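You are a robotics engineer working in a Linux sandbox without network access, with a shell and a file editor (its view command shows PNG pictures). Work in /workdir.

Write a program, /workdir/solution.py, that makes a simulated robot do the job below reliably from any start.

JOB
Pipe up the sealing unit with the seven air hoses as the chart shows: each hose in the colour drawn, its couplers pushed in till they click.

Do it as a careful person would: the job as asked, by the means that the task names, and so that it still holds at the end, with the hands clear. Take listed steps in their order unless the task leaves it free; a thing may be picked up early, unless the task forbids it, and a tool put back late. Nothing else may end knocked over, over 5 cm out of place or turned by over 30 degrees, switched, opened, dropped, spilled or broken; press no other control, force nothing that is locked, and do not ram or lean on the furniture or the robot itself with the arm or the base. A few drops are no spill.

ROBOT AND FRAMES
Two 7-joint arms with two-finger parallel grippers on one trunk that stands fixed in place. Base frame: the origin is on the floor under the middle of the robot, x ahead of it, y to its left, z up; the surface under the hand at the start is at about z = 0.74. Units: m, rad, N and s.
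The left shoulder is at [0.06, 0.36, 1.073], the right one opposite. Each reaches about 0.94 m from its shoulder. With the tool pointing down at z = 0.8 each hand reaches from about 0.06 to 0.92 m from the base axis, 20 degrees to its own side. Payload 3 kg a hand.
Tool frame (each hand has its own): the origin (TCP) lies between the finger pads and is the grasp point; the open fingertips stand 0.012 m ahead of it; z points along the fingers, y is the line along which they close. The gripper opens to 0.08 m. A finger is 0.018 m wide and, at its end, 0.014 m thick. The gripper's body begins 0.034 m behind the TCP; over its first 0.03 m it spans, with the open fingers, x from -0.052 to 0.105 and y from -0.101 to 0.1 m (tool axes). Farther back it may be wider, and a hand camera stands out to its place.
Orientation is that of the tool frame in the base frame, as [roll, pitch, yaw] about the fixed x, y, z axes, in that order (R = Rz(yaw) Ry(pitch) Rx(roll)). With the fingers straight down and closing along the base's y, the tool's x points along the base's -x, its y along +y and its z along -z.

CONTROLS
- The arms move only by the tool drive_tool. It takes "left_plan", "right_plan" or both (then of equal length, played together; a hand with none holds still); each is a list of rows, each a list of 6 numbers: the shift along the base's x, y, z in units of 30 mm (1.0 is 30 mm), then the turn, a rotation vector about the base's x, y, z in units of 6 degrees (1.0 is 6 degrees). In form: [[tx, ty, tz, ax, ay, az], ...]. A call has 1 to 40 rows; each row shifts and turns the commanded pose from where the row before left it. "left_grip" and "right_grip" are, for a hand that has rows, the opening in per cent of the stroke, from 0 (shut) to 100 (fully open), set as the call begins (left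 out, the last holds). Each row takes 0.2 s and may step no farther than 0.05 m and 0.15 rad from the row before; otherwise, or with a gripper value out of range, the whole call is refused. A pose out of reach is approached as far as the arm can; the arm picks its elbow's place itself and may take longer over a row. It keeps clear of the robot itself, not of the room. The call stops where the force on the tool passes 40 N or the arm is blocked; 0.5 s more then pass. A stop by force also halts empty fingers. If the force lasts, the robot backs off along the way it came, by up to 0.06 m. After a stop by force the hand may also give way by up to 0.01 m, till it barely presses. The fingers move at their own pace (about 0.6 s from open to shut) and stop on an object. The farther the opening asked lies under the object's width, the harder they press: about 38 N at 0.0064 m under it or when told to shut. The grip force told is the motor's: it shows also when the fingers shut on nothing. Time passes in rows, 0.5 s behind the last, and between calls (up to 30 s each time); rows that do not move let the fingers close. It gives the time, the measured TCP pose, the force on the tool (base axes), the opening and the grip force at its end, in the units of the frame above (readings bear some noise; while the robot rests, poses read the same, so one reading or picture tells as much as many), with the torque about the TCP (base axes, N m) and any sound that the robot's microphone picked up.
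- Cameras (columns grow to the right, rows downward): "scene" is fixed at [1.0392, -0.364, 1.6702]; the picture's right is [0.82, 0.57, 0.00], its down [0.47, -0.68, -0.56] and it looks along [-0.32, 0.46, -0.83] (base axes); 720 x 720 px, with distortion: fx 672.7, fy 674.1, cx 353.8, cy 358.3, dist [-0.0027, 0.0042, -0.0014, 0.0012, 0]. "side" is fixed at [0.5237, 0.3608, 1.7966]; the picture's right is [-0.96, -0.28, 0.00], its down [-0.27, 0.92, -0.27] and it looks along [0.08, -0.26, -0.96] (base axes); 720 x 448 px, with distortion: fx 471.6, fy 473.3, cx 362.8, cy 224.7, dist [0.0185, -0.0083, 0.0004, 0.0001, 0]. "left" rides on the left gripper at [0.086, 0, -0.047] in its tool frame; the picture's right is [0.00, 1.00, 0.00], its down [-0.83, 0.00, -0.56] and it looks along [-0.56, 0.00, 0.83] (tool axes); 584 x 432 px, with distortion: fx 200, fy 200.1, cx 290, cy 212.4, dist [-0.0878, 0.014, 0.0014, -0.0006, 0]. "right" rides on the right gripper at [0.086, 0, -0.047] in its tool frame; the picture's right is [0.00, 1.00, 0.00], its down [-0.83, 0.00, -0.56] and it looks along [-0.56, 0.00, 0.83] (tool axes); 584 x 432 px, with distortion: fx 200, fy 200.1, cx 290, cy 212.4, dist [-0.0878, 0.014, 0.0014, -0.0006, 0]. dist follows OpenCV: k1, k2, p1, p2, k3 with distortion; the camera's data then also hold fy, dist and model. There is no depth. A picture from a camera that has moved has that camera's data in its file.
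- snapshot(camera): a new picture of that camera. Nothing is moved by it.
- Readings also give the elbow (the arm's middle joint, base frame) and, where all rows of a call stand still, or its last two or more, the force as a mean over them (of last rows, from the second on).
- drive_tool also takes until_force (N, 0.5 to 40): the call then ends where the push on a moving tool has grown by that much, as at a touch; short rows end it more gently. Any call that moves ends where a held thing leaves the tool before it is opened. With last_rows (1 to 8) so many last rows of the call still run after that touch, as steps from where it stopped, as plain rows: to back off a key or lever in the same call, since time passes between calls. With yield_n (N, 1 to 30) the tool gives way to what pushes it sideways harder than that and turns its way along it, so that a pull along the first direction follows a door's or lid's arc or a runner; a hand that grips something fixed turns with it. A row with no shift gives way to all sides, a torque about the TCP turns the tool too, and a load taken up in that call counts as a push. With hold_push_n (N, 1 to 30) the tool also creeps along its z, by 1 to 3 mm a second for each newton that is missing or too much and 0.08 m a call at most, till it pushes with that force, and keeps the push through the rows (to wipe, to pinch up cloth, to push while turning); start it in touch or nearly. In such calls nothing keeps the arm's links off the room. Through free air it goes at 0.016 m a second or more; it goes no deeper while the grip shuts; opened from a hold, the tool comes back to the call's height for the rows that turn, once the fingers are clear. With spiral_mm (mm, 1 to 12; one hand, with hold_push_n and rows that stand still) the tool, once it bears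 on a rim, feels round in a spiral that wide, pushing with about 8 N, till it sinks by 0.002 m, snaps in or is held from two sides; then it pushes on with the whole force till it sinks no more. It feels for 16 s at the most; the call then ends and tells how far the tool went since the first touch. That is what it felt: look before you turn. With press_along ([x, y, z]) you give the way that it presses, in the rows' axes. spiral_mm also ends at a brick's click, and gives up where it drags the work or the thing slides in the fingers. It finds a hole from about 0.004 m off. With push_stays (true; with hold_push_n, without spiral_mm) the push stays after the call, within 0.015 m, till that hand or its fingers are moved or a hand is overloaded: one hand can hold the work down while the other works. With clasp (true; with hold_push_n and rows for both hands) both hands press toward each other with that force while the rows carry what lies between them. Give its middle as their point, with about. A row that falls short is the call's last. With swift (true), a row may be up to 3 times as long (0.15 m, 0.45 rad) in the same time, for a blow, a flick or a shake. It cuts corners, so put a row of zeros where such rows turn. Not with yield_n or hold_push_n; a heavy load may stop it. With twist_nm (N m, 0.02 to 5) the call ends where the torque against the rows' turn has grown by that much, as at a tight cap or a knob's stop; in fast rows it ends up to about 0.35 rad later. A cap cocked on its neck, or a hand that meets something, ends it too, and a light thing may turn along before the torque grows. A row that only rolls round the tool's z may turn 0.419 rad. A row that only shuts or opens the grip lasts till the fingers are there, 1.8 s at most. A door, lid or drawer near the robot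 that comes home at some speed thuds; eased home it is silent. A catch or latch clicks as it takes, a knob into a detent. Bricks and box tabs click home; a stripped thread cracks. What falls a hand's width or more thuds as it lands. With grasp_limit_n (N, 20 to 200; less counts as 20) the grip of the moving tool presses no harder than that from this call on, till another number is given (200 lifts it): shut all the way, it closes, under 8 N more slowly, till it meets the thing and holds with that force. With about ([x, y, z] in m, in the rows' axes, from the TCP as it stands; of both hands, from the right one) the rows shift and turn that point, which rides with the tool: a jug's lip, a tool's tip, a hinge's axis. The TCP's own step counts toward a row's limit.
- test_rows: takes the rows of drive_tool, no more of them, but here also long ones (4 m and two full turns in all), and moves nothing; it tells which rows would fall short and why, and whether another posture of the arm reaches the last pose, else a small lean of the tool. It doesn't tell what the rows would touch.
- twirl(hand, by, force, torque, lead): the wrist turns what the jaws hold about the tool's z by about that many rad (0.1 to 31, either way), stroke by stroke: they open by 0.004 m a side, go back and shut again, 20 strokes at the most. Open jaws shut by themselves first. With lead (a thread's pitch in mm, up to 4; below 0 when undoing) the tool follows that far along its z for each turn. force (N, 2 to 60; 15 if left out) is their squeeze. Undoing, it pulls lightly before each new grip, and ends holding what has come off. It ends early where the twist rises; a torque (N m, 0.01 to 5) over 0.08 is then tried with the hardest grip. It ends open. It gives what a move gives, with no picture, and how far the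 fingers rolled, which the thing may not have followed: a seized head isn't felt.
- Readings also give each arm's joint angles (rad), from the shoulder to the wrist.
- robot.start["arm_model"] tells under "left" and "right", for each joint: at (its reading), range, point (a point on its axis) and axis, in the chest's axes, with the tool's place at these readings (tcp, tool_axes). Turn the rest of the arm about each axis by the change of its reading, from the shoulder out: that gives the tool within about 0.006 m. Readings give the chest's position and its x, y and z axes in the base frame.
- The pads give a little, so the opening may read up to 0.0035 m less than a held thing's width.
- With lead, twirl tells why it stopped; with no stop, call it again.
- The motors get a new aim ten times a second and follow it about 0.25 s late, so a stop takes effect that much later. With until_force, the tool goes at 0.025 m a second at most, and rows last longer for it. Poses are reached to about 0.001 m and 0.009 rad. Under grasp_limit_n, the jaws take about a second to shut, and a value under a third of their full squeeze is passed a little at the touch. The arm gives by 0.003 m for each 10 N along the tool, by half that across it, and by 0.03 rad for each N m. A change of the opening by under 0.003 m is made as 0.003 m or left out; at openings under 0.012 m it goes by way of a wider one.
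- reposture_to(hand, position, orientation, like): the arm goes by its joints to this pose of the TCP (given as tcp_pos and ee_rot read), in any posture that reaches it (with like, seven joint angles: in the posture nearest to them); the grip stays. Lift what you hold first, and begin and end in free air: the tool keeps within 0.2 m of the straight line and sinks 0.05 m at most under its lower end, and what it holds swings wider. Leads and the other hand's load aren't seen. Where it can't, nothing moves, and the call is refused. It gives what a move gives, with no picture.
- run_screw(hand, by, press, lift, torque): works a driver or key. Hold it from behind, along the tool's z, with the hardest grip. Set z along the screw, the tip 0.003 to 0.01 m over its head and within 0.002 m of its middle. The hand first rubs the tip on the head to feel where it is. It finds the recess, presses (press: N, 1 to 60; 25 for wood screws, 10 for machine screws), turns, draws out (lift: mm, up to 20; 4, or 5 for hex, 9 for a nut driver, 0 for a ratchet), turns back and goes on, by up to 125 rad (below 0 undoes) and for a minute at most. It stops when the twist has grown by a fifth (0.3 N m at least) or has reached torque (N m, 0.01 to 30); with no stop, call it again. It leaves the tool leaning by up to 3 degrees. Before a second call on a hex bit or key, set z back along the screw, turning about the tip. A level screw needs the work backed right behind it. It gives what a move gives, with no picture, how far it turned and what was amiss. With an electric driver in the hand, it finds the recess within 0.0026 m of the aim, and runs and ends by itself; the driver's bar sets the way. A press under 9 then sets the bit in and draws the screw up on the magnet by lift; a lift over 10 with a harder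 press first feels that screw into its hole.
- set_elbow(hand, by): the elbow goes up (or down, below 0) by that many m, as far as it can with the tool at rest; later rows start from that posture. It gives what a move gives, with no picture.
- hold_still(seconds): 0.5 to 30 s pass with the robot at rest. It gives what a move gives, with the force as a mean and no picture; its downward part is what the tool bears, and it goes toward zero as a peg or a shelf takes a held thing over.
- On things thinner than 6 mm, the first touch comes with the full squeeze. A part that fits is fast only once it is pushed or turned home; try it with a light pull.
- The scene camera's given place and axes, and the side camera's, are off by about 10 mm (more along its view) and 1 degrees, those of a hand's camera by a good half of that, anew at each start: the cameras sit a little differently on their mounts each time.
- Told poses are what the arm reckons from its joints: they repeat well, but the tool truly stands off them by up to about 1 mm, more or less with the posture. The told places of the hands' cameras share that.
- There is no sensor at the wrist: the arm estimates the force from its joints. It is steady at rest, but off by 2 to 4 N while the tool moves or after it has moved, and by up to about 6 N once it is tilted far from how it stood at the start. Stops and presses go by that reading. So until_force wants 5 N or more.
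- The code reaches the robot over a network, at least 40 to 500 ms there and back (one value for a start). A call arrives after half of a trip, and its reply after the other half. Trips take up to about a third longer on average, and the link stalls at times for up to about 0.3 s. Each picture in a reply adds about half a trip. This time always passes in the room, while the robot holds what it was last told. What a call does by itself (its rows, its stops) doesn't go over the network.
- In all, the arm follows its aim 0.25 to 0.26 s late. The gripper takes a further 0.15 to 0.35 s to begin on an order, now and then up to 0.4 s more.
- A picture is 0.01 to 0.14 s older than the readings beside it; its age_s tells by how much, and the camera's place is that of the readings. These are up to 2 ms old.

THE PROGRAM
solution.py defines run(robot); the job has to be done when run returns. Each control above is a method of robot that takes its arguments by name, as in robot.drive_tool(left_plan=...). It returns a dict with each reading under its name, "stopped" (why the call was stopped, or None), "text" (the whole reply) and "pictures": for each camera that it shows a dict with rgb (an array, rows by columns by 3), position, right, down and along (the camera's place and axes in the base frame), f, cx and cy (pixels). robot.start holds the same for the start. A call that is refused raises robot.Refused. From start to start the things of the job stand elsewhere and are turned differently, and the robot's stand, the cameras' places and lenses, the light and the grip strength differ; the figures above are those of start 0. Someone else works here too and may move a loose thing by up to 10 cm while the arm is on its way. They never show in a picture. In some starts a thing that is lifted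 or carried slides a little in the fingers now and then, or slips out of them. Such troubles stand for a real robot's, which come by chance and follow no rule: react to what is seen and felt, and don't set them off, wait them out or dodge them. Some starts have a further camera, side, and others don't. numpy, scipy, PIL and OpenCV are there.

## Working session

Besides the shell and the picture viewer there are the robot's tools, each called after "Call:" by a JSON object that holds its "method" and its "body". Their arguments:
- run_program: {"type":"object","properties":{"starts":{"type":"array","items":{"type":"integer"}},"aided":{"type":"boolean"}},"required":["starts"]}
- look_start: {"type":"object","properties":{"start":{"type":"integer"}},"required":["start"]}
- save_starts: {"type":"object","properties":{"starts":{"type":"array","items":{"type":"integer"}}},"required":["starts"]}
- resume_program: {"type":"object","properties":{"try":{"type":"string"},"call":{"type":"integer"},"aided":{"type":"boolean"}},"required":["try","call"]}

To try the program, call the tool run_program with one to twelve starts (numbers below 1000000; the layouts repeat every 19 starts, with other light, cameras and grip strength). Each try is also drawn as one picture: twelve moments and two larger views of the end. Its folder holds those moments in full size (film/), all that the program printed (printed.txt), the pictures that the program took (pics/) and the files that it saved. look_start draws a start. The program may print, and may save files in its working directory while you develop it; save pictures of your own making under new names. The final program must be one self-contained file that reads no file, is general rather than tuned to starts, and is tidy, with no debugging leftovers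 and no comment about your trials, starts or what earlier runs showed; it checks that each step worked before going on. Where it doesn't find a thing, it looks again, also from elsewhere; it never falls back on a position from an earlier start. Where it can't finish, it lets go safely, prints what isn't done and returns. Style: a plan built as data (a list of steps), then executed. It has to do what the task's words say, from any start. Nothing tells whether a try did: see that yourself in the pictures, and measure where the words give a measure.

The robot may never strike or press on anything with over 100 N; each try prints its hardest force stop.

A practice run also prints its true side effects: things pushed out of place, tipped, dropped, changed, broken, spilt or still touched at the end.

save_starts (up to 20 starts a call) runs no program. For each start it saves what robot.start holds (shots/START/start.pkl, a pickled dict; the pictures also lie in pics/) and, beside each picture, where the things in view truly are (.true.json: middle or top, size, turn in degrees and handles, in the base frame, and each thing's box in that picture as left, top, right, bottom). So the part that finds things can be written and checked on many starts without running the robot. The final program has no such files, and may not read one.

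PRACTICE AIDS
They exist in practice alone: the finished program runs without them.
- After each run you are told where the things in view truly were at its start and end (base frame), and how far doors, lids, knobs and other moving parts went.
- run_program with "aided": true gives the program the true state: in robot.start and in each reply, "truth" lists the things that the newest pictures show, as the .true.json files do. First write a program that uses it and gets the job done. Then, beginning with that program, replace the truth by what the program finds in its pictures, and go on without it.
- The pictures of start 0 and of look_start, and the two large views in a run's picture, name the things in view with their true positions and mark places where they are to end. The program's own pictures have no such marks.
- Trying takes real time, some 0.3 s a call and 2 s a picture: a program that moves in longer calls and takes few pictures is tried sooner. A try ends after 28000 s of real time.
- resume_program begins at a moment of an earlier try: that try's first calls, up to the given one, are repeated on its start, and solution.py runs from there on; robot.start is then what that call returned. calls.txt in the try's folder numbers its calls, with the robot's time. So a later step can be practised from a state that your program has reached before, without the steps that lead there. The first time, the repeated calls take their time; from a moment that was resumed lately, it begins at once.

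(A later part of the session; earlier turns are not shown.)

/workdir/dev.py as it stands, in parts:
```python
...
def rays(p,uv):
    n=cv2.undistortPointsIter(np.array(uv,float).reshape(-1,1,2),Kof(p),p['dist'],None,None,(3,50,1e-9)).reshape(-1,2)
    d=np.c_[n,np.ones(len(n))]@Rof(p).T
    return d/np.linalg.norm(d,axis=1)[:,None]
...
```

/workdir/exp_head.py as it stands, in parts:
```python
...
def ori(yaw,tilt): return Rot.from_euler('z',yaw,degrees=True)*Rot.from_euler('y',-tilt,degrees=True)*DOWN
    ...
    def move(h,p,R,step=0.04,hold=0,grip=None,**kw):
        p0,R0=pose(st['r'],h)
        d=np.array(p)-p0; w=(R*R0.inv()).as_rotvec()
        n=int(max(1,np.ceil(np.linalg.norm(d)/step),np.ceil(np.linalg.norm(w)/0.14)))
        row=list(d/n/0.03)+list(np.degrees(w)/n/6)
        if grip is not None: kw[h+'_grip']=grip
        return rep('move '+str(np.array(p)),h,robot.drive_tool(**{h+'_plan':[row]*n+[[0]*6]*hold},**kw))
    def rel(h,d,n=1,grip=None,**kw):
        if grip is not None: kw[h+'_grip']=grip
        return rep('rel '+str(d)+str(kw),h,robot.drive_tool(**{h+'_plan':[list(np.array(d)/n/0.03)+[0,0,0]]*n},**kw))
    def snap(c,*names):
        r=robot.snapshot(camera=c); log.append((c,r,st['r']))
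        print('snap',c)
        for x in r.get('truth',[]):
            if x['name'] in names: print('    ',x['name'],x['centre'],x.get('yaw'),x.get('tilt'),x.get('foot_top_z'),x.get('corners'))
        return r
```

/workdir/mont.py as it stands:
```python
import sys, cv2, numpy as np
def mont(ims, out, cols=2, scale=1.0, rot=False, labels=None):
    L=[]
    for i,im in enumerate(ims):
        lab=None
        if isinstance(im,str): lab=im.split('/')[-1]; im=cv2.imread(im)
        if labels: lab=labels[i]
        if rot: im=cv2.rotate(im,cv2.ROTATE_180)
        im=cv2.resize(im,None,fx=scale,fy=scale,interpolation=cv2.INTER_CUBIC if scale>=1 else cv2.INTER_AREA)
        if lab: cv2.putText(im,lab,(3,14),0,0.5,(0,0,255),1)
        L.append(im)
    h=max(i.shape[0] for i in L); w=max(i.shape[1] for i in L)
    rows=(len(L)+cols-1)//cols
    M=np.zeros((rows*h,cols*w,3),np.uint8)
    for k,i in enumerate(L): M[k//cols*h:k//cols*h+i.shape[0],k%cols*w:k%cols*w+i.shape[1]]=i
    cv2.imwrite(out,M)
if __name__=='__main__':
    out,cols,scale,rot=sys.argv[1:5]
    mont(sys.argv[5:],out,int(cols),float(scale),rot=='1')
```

View /workdir/v/a.png

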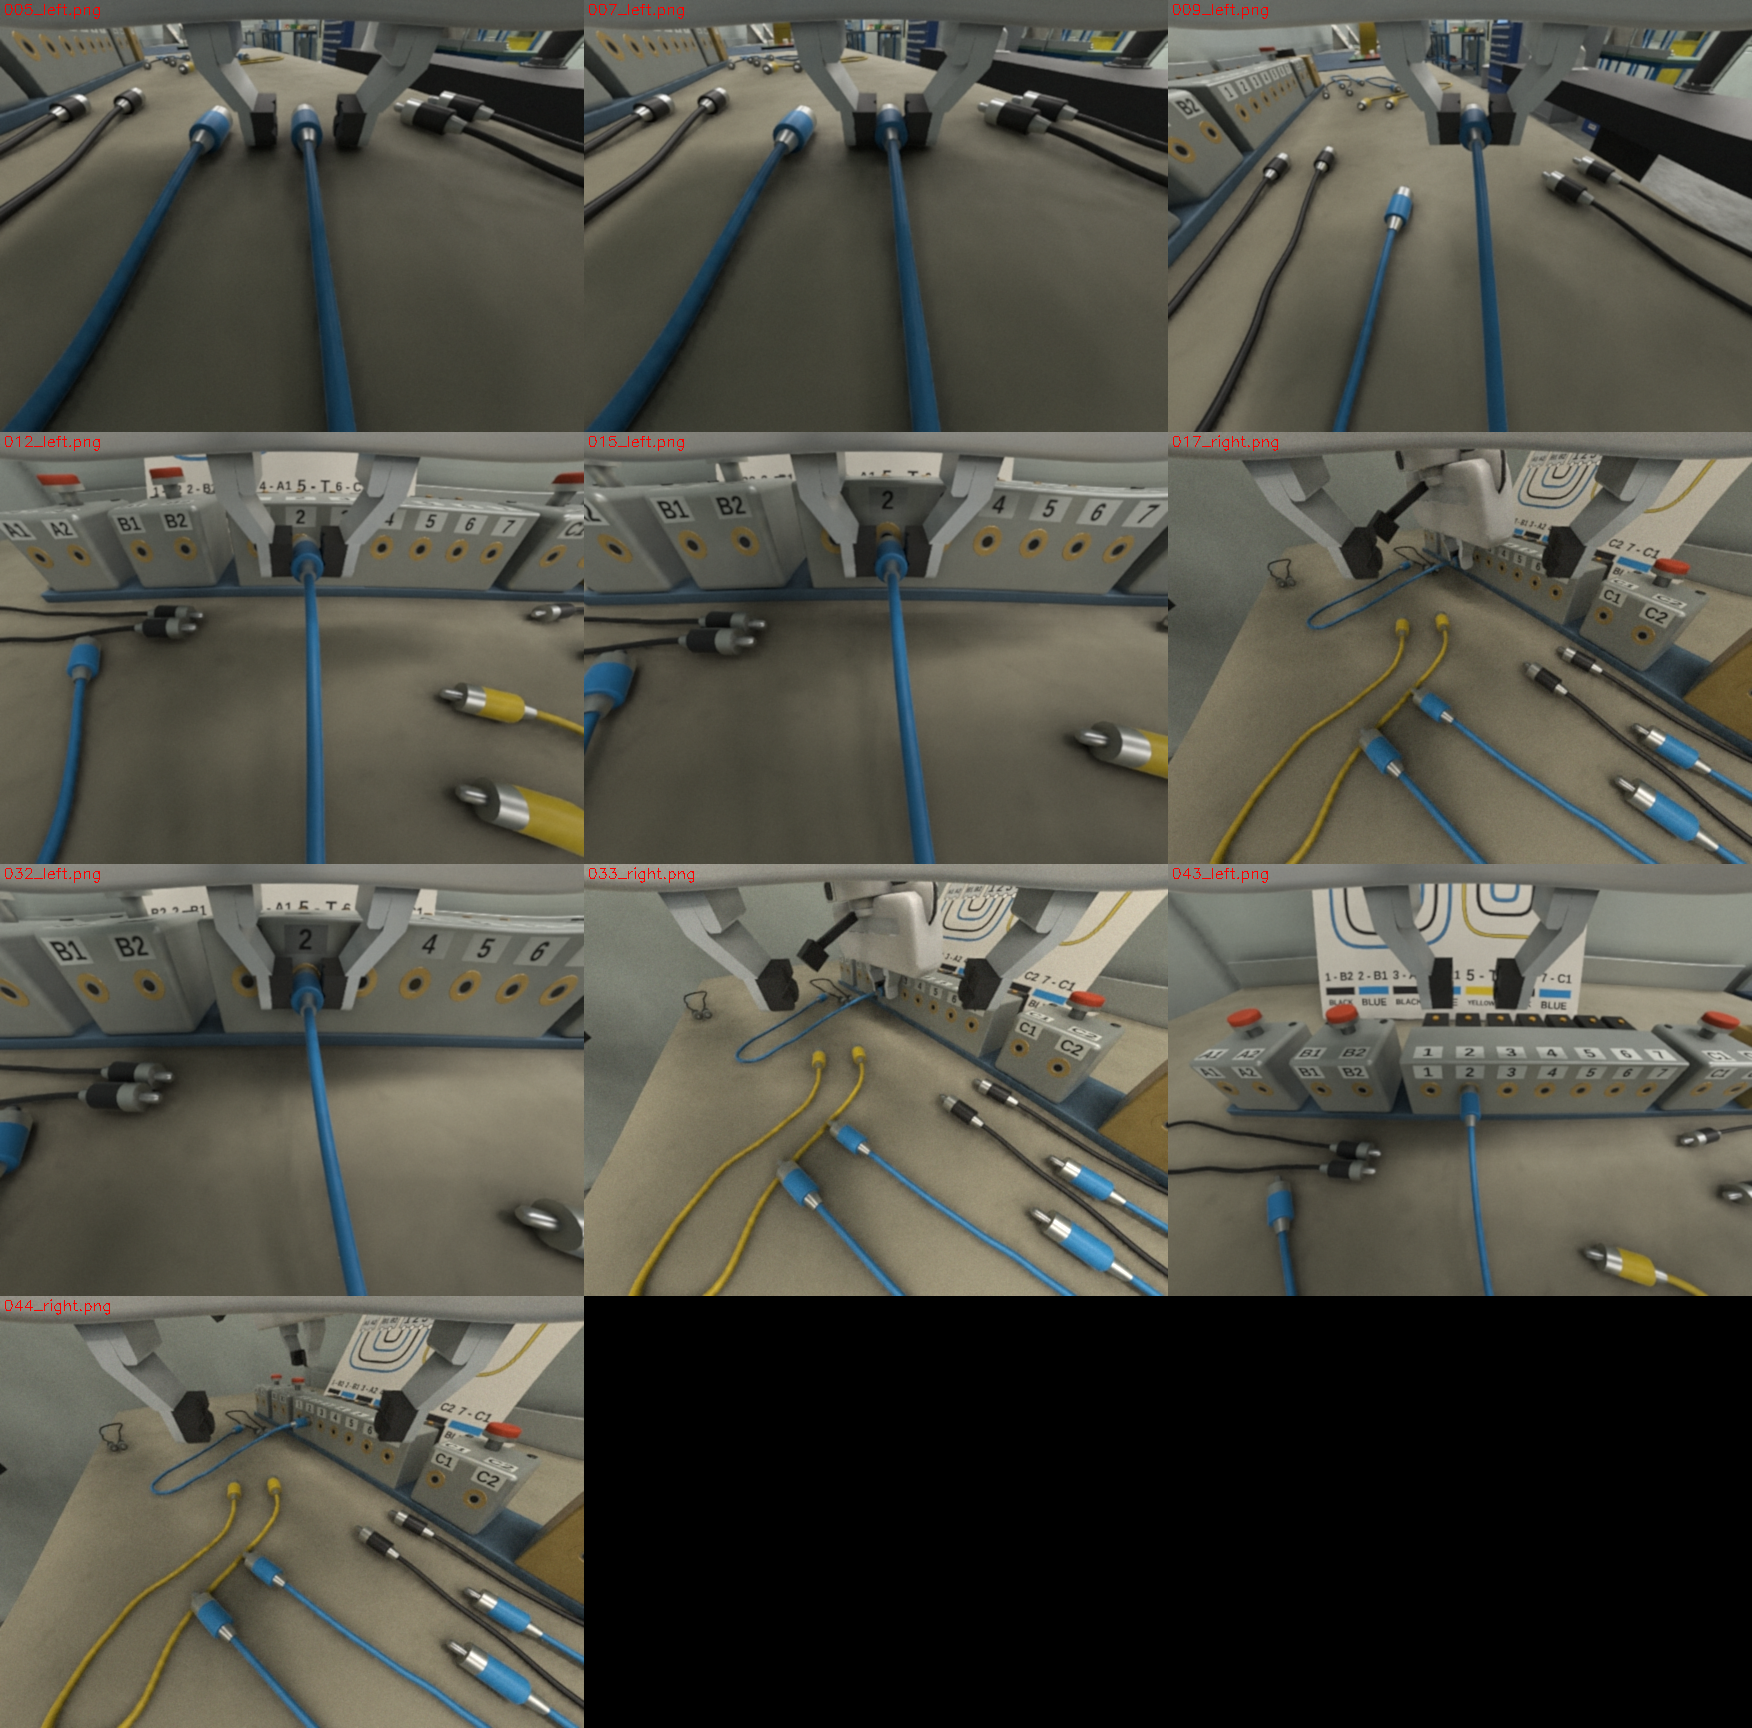

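View /workdir/v/b.png

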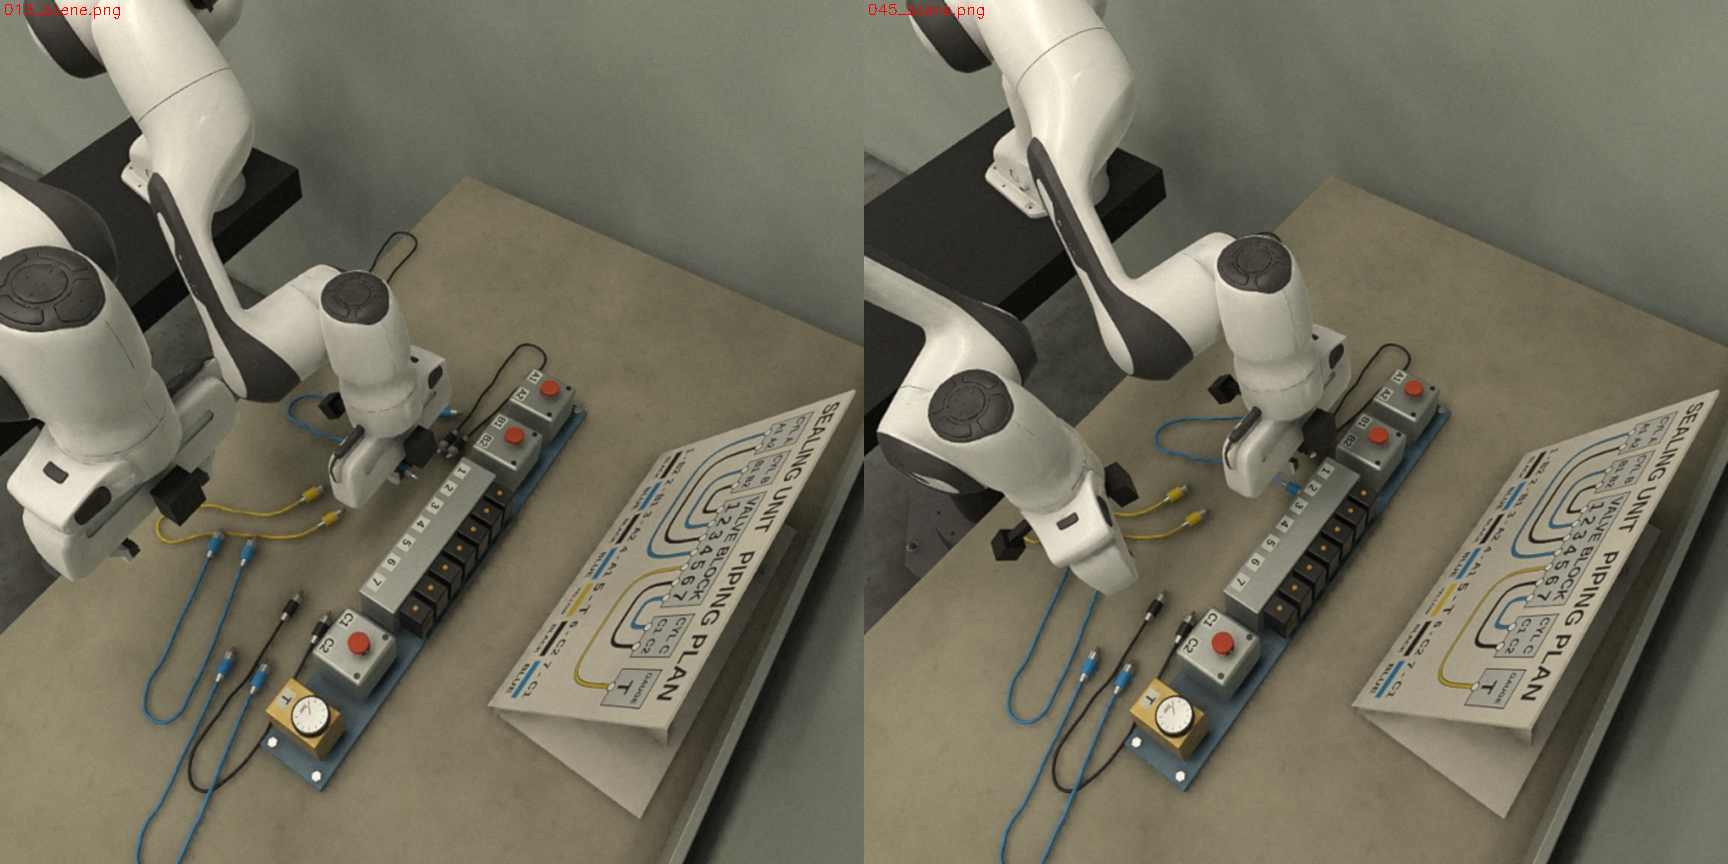

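```bash
cd /workdir; python3 -c "import mujoco" ; which gcc g++ cc; pip list 2>/dev/null | head -40; cp exp_head.py solution.py; cat >> solution.py <<'EOF'
    h='left'; N='blue coupler'
    d=np.array([-0.31,-0.95,0]); yaw=np.degrees(np.arctan2(d[1],d[0])); c=np.array([0.576,0.262,0.747])-0.004*d
    g=c+[0,0,0.0072]-0.001*d
    move('right',[0.50,-0.12,0.92],ori(80,40))
    move(h,g+[0,0,0.12],ori(yaw,10),grip=35)
    move(h,g+[0,0,0.02],ori(yaw,10))
    move(h,g-[0,0,0.006],ori(yaw,10),step=0.002,until_force=6)
    rel(h,[0,0,0.002])
    rel(h,[0,0,0],grip=0)
    for z in (0.1,0.15,0.2,0.3):
        move(h,g+[0,0,z],ori(yaw,10),hold=3); snap('right',N); snap('left',N)
    move(h,[0.65,0.15,1.05],ori(0,10),hold=3); snap('right',N); snap('left',N); snap('scene',N)
    move(h,[0.65,0.06,1.05],ori(0,10),hold=3)
    move(h,[0.65,0.06,0.9],ori(0,10),hold=3); snap('right',N); snap('left',N)
    move(h,[0.65,0.06,0.79],ori(0,10),hold=3); snap('right',N); snap('left',N)
    move(h,[0.72,0.06,0.79],ori(0,10),hold=3); snap('right',N); snap('left',N)
EOF
```

```text
which: no gcc in (/usr/local/sbin:/usr/local/bin:/usr/sbin:/usr/bin:/sbin:/bin)
which: no g++ in (/usr/local/sbin:/usr/local/bin:/usr/sbin:/usr/bin:/sbin:/bin)
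which: no cc in (/usr/local/sbin:/usr/local/bin:/usr/sbin:/usr/bin:/sbin:/bin)
```

Call:
{"method": "run_program", "body": {"starts": [0], "aided": true}}

```text
start 0: the program ran to its end; ended at 38 s after 32 calls; force stops 0; side effects: air blue hose a is still touched; picture: runs/005_start0/film.png
truly, at the start (base frame, m): black air hose middle [0.445, 0.377, 0.743]; black coupler middle [0.458, 0.251, 0.747], turned -164.0 degrees; black coupler middle [0.501, 0.264, 0.747], turned -164.0 degrees; blue air hose middle [0.616, -0.251, 0.743]; blue coupler middle [0.553, -0.141, 0.747], turned -169.0 degrees; blue coupler middle [0.595, -0.126, 0.747], turned 124.0 degrees; black air hose middle [0.716, 0.278, 0.743]; black coupler middle [0.681, 0.156, 0.747], turned 0.0 degrees; black coupler middle [0.726, 0.151, 0.747], turned 153.0 degrees; blue air hose middle [0.637, 0.373, 0.743]; blue coupler middle [0.576, 0.262, 0.747], turned 137.0 degrees; blue coupler middle [0.619, 0.248, 0.747], turned 136.0 degrees; yellow air hose middle [0.55, -0.108, 0.743]; yellow coupler middle [0.61, -0.014, 0.747], turned 147.0 degrees; yellow coupler middle [0.652, -0.029, 0.747], turned 130.0 degrees; black air hose middle [0.724, -0.274, 0.743]
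truly, at the end (base frame, m): black air hose middle [0.445, 0.377, 0.743]; black coupler middle [0.458, 0.251, 0.747], turned -164.0 degrees; black coupler middle [0.501, 0.264, 0.747], turned -164.0 degrees; blue air hose middle [0.616, -0.251, 0.743]; blue coupler middle [0.553, -0.141, 0.747], turned -169.0 degrees; blue coupler middle [0.595, -0.126, 0.747], turned 124.0 degrees; black air hose middle [0.716, 0.278, 0.743]; black coupler middle [0.681, 0.156, 0.747], turned 0.0 degrees; black coupler middle [0.726, 0.151, 0.747], turned 153.0 degrees; blue air hose middle [0.581, 0.065, 0.751]; blue coupler middle [0.725, 0.059, 0.782], turned -123.0 degrees; blue coupler middle [0.644, 0.181, 0.747], turned 135.0 degrees; yellow air hose middle [0.55, -0.108, 0.743]; yellow coupler middle [0.61, -0.014, 0.747], turned 147.0 degrees; yellow coupler middle [0.652, -0.029, 0.747], turned 130.0 degrees; black air hose middle [0.724, -0.274, 0.743]
8, 0.757] None
snap scene
     blue coupler [0.553, -0.141, 0.747] -169.0 90 [0.74, 0.754] None
     blue coupler [0.595, -0.126, 0.747] 124.0 90 [0.74, 0.754] None
     blue coupler [0.655, 0.15, 1.042] -121.0 91 [1.035, 1.05] None
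     blue coupler [0.627, 0.189, 0.747] 112.0 89 [0.738, 0.757] None
move [0.65 0.06 1.05] left t 30.3 None [0.6502, 0.0599, 1.0496] [-3.14, 0.17, 3.142] F [-0.2, 2.0, -2.4] w 0.0129 37.2 []
move [0.65 0.06 0.9 ] left t 32.5 None [0.6503, 0.0598, 0.9] [-3.138, 0.178, 3.141] F [-0.8, 1.7, -0.7] w 0.0129 38.0 []
snap right
     blue coupler [0.553, -0.141, 0.747] -169.0 90 [0.74, 0.754] None
     blue coupler [0.595, -0.126, 0.747] 124.0 90 [0.74, 0.754] None
     blue coupler [0.655, 0.059, 0.892] -123.0 91 [0.885, 0.9] None
     blue coupler [0.638, 0.184, 0.747] 133.0 90 [0.737, 0.757] None
snap left
     blue coupler [0.553, -0.141, 0.747] -169.0 90 [0.74, 0.754] None
     blue coupler [0.595, -0.126, 0.747] 124.0 90 [0.74, 0.754] None
     blue coupler [0.655, 0.059, 0.892] -123.0 91 [0.885, 0.9] None
     blue coupler [0.638, 0.184, 0.747] 133.0 90 [0.737, 0.757] None
move [0.65 0.06 0.79] left t 35.0 None [0.65, 0.0604, 0.7903] [3.136, 0.171, 3.14] F [-0.5, 0.9, -2.1] w 0.0129 38.2 []
snap right
     blue coupler [0.553, -0.141, 0.747] -169.0 90 [0.74, 0.754] None
     blue coupler [0.595, -0.126, 0.747] 124.0 90 [0.74, 0.754] None
     blue coupler [0.655, 0.06, 0.783] -110.0 91 [0.775, 0.79] None
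     blue coupler [0.642, 0.18, 0.747] 126.0 90 [0.74, 0.754] None
snap left
     blue coupler [0.553, -0.141, 0.747] -169.0 90 [0.74, 0.754] None
     blue coupler [0.595, -0.126, 0.747] 124.0 90 [0.74, 0.754] None
     blue coupler [0.655, 0.06, 0.783] -110.0 91 [0.775, 0.79] None
     blue coupler [0.642, 0.18, 0.747] 126.0 90 [0.74, 0.754] None
move [0.72 0.06 0.79] left t 37.4 None [0.72, 0.0599, 0.79] [-3.136, 0.176, 3.141] F [-0.3, 2.4, -1.1] w 0.0129 37.6 []
snap right
     blue coupler [0.553, -0.141, 0.747] -169.0 90 [0.74, 0.754] None
     blue coupler [0.595, -0.126, 0.747] 124.0 90 [0.74, 0.754] None
     blue coupler [0.725, 0.059, 0.782] -123.0 91 [0.775, 0.79] None
     blue coupler [0.644, 0.181, 0.747] 135.0 90 [0.74, 0.754] None
snap left
     blue coupler [0.553, -0.141, 0.747] -169.0 90 [0.74, 0.754] None
     blue coupler [0.595, -0.126, 0.747] 124.0 90 [0.74, 0.754] None
     blue coupler [0.725, 0.059, 0.782] -123.0 91 [0.775, 0.79] None
     blue coupler [0.644, 0.181, 0.747] 135.0 90 [0.74, 0.754] None
```

View /workdir/v/a.png

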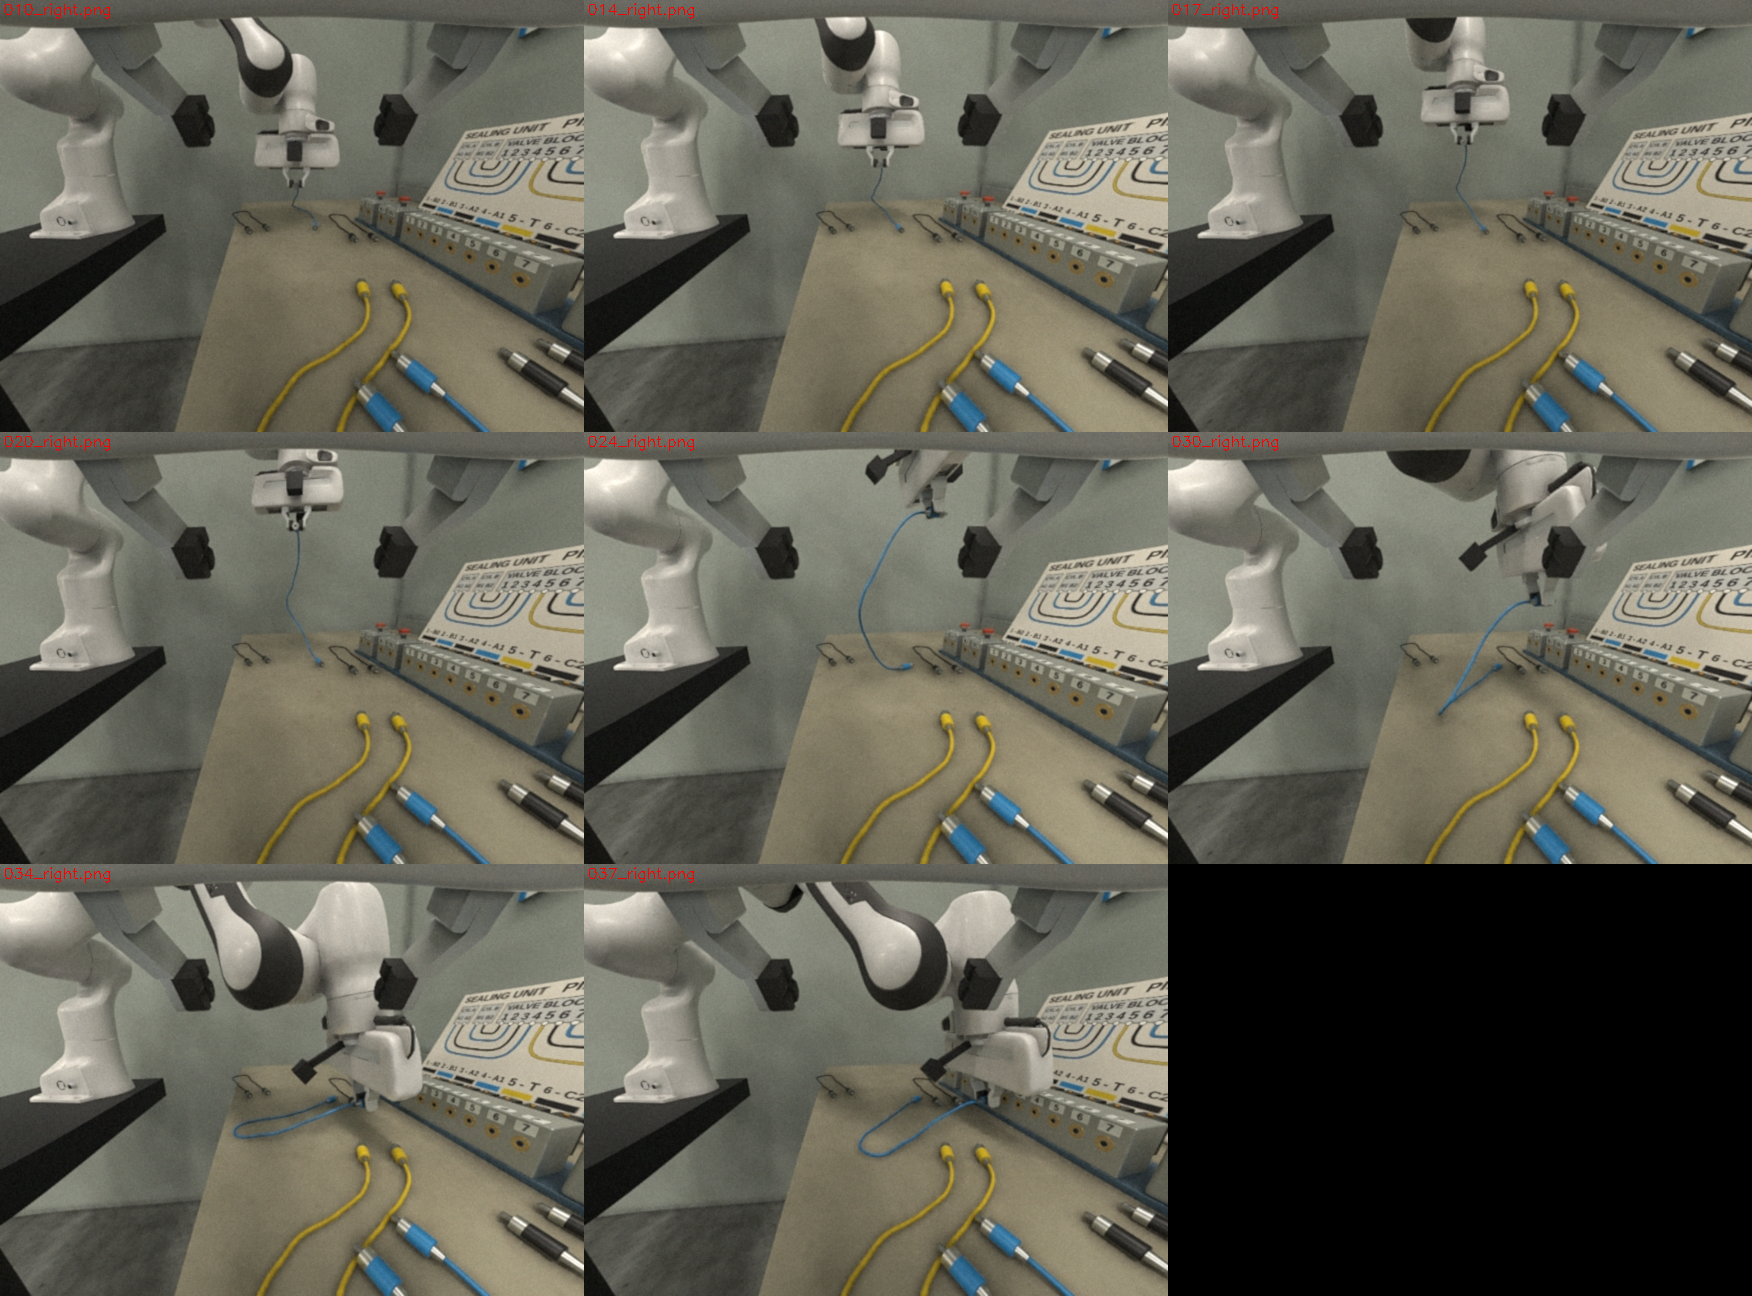

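```bash
cd /workdir; python3 - <<'EOF'
import json
for s in range(19):
    d=json.load(open(f'shots/{s}/pics/000_scene.true.json'))['things']
    print(s,[(t['centre'][2],t['tilt']) for t in d if 'coupler' in t['name'] and (t['centre'][2]!=0.747 or abs(t['tilt']-90)>1)], set(t['name'] for t in d if 'hose' not in t['name'] and 'coupler' not in t['name']))
EOF
cat > solution.py <<'EOF'
import numpy as np, pickle, time, cv2, itertools
from scipy.spatial.transform import Rotation as Rot
import sys; sys.path.insert(0,'/workdir')
from dev import rays
DOWN=Rot.from_matrix(np.diag([-1.,1,-1]))
def ori(yaw,tilt): return Rot.from_euler('z',yaw,degrees=True)*Rot.from_euler('y',-tilt,degrees=True)*DOWN
def reds(p):
    a=cv2.GaussianBlur(p['rgb'].astype(np.float32),(0,0),0.7)
    m=((a[...,0]>1.8*a[...,1])&(a[...,0]>1.8*a[...,2])&(a[...,0]>60)).astype(np.uint8)
    n,l,s,c=cv2.connectedComponentsWithStats(m)
    r=[c[i] for i in range(1,n) if s[i,4]>12]
    if not r: return []
    dd=rays(p,r); X=p['position']+dd*((0.825-p['position'][2])/dd[:,2])[:,None]
    return list(X[np.argsort(-X[:,1])])
def run(robot):
    t0=time.time(); print('begin',t0)
    st={'r':robot.start}; log=[]
    def both(goal):
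        seg={}
        for h,s in (('left',1),('right',-1)):
            p,R=goal(s); r=st['r']
            seg[h]=(np.array(p)-r[h+'_tcp_pos'],(R*Rot.from_euler('xyz',r[h+'_ee_rot']).inv()).as_rotvec())
        n=int(max(max(np.linalg.norm(d)/0.025,np.linalg.norm(w)/0.085) for d,w in seg.values()))+2
        u=np.diff(0.5-0.5*np.cos(np.linspace(0,np.pi,n+1)))
        st['r']=robot.drive_tool(**{h+'_plan':[list(d*k/0.03)+list(np.degrees(w)*k/6) for k in u]+[[0]*6] for h,(d,w) in seg.items()})
        if st['r']['stopped']: print(st['r']['text'])
        for h in seg: log.append((h,robot.snapshot(camera=h)['pictures'][h],{k:v for k,v in st['r'].items() if k!='pictures'}))
    est=[]
    for c,p in robot.start['pictures'].items():
        for a,b,d in itertools.combinations(reds(p),3):
            if abs(np.linalg.norm(a-b)-0.09)<0.012 and abs(np.linalg.norm(d-b)-0.325)<0.03: est.append((b+d)/2-[0.045,0,0])
    fx,yc,_=np.median(est,0); print(fx,yc)
    both(lambda s:([fx-0.15,yc+0.24*s,0.74+0.20],ori(0,-12)))
    both(lambda s:([fx-0.08,yc+0.17*s,0.74+0.16],ori(0,0)))
    both(lambda s:([fx-0.05,yc+0.17*s,0.74+0.14],ori(20*s,30)))
    both(lambda s:([fx-0.08,yc+0.20*s,0.74+0.12],ori(-40*s,15)))
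    pickle.dump((fx,yc,log),open('log.pkl','wb'))
    print('end',time.time()-t0)
EOF
```

```text
0 [] set()
1 [] set()
2 [] set()
3 [] set()
4 [] set()
5 [] set()
6 [] set()
7 [] set()
8 [] set()
9 [] set()
10 [] set()
11 [(0.747, 88)] set()
12 [] set()
13 [] set()
14 [] set()
15 [] set()
16 [] set()
17 [] set()
18 [] set()
```

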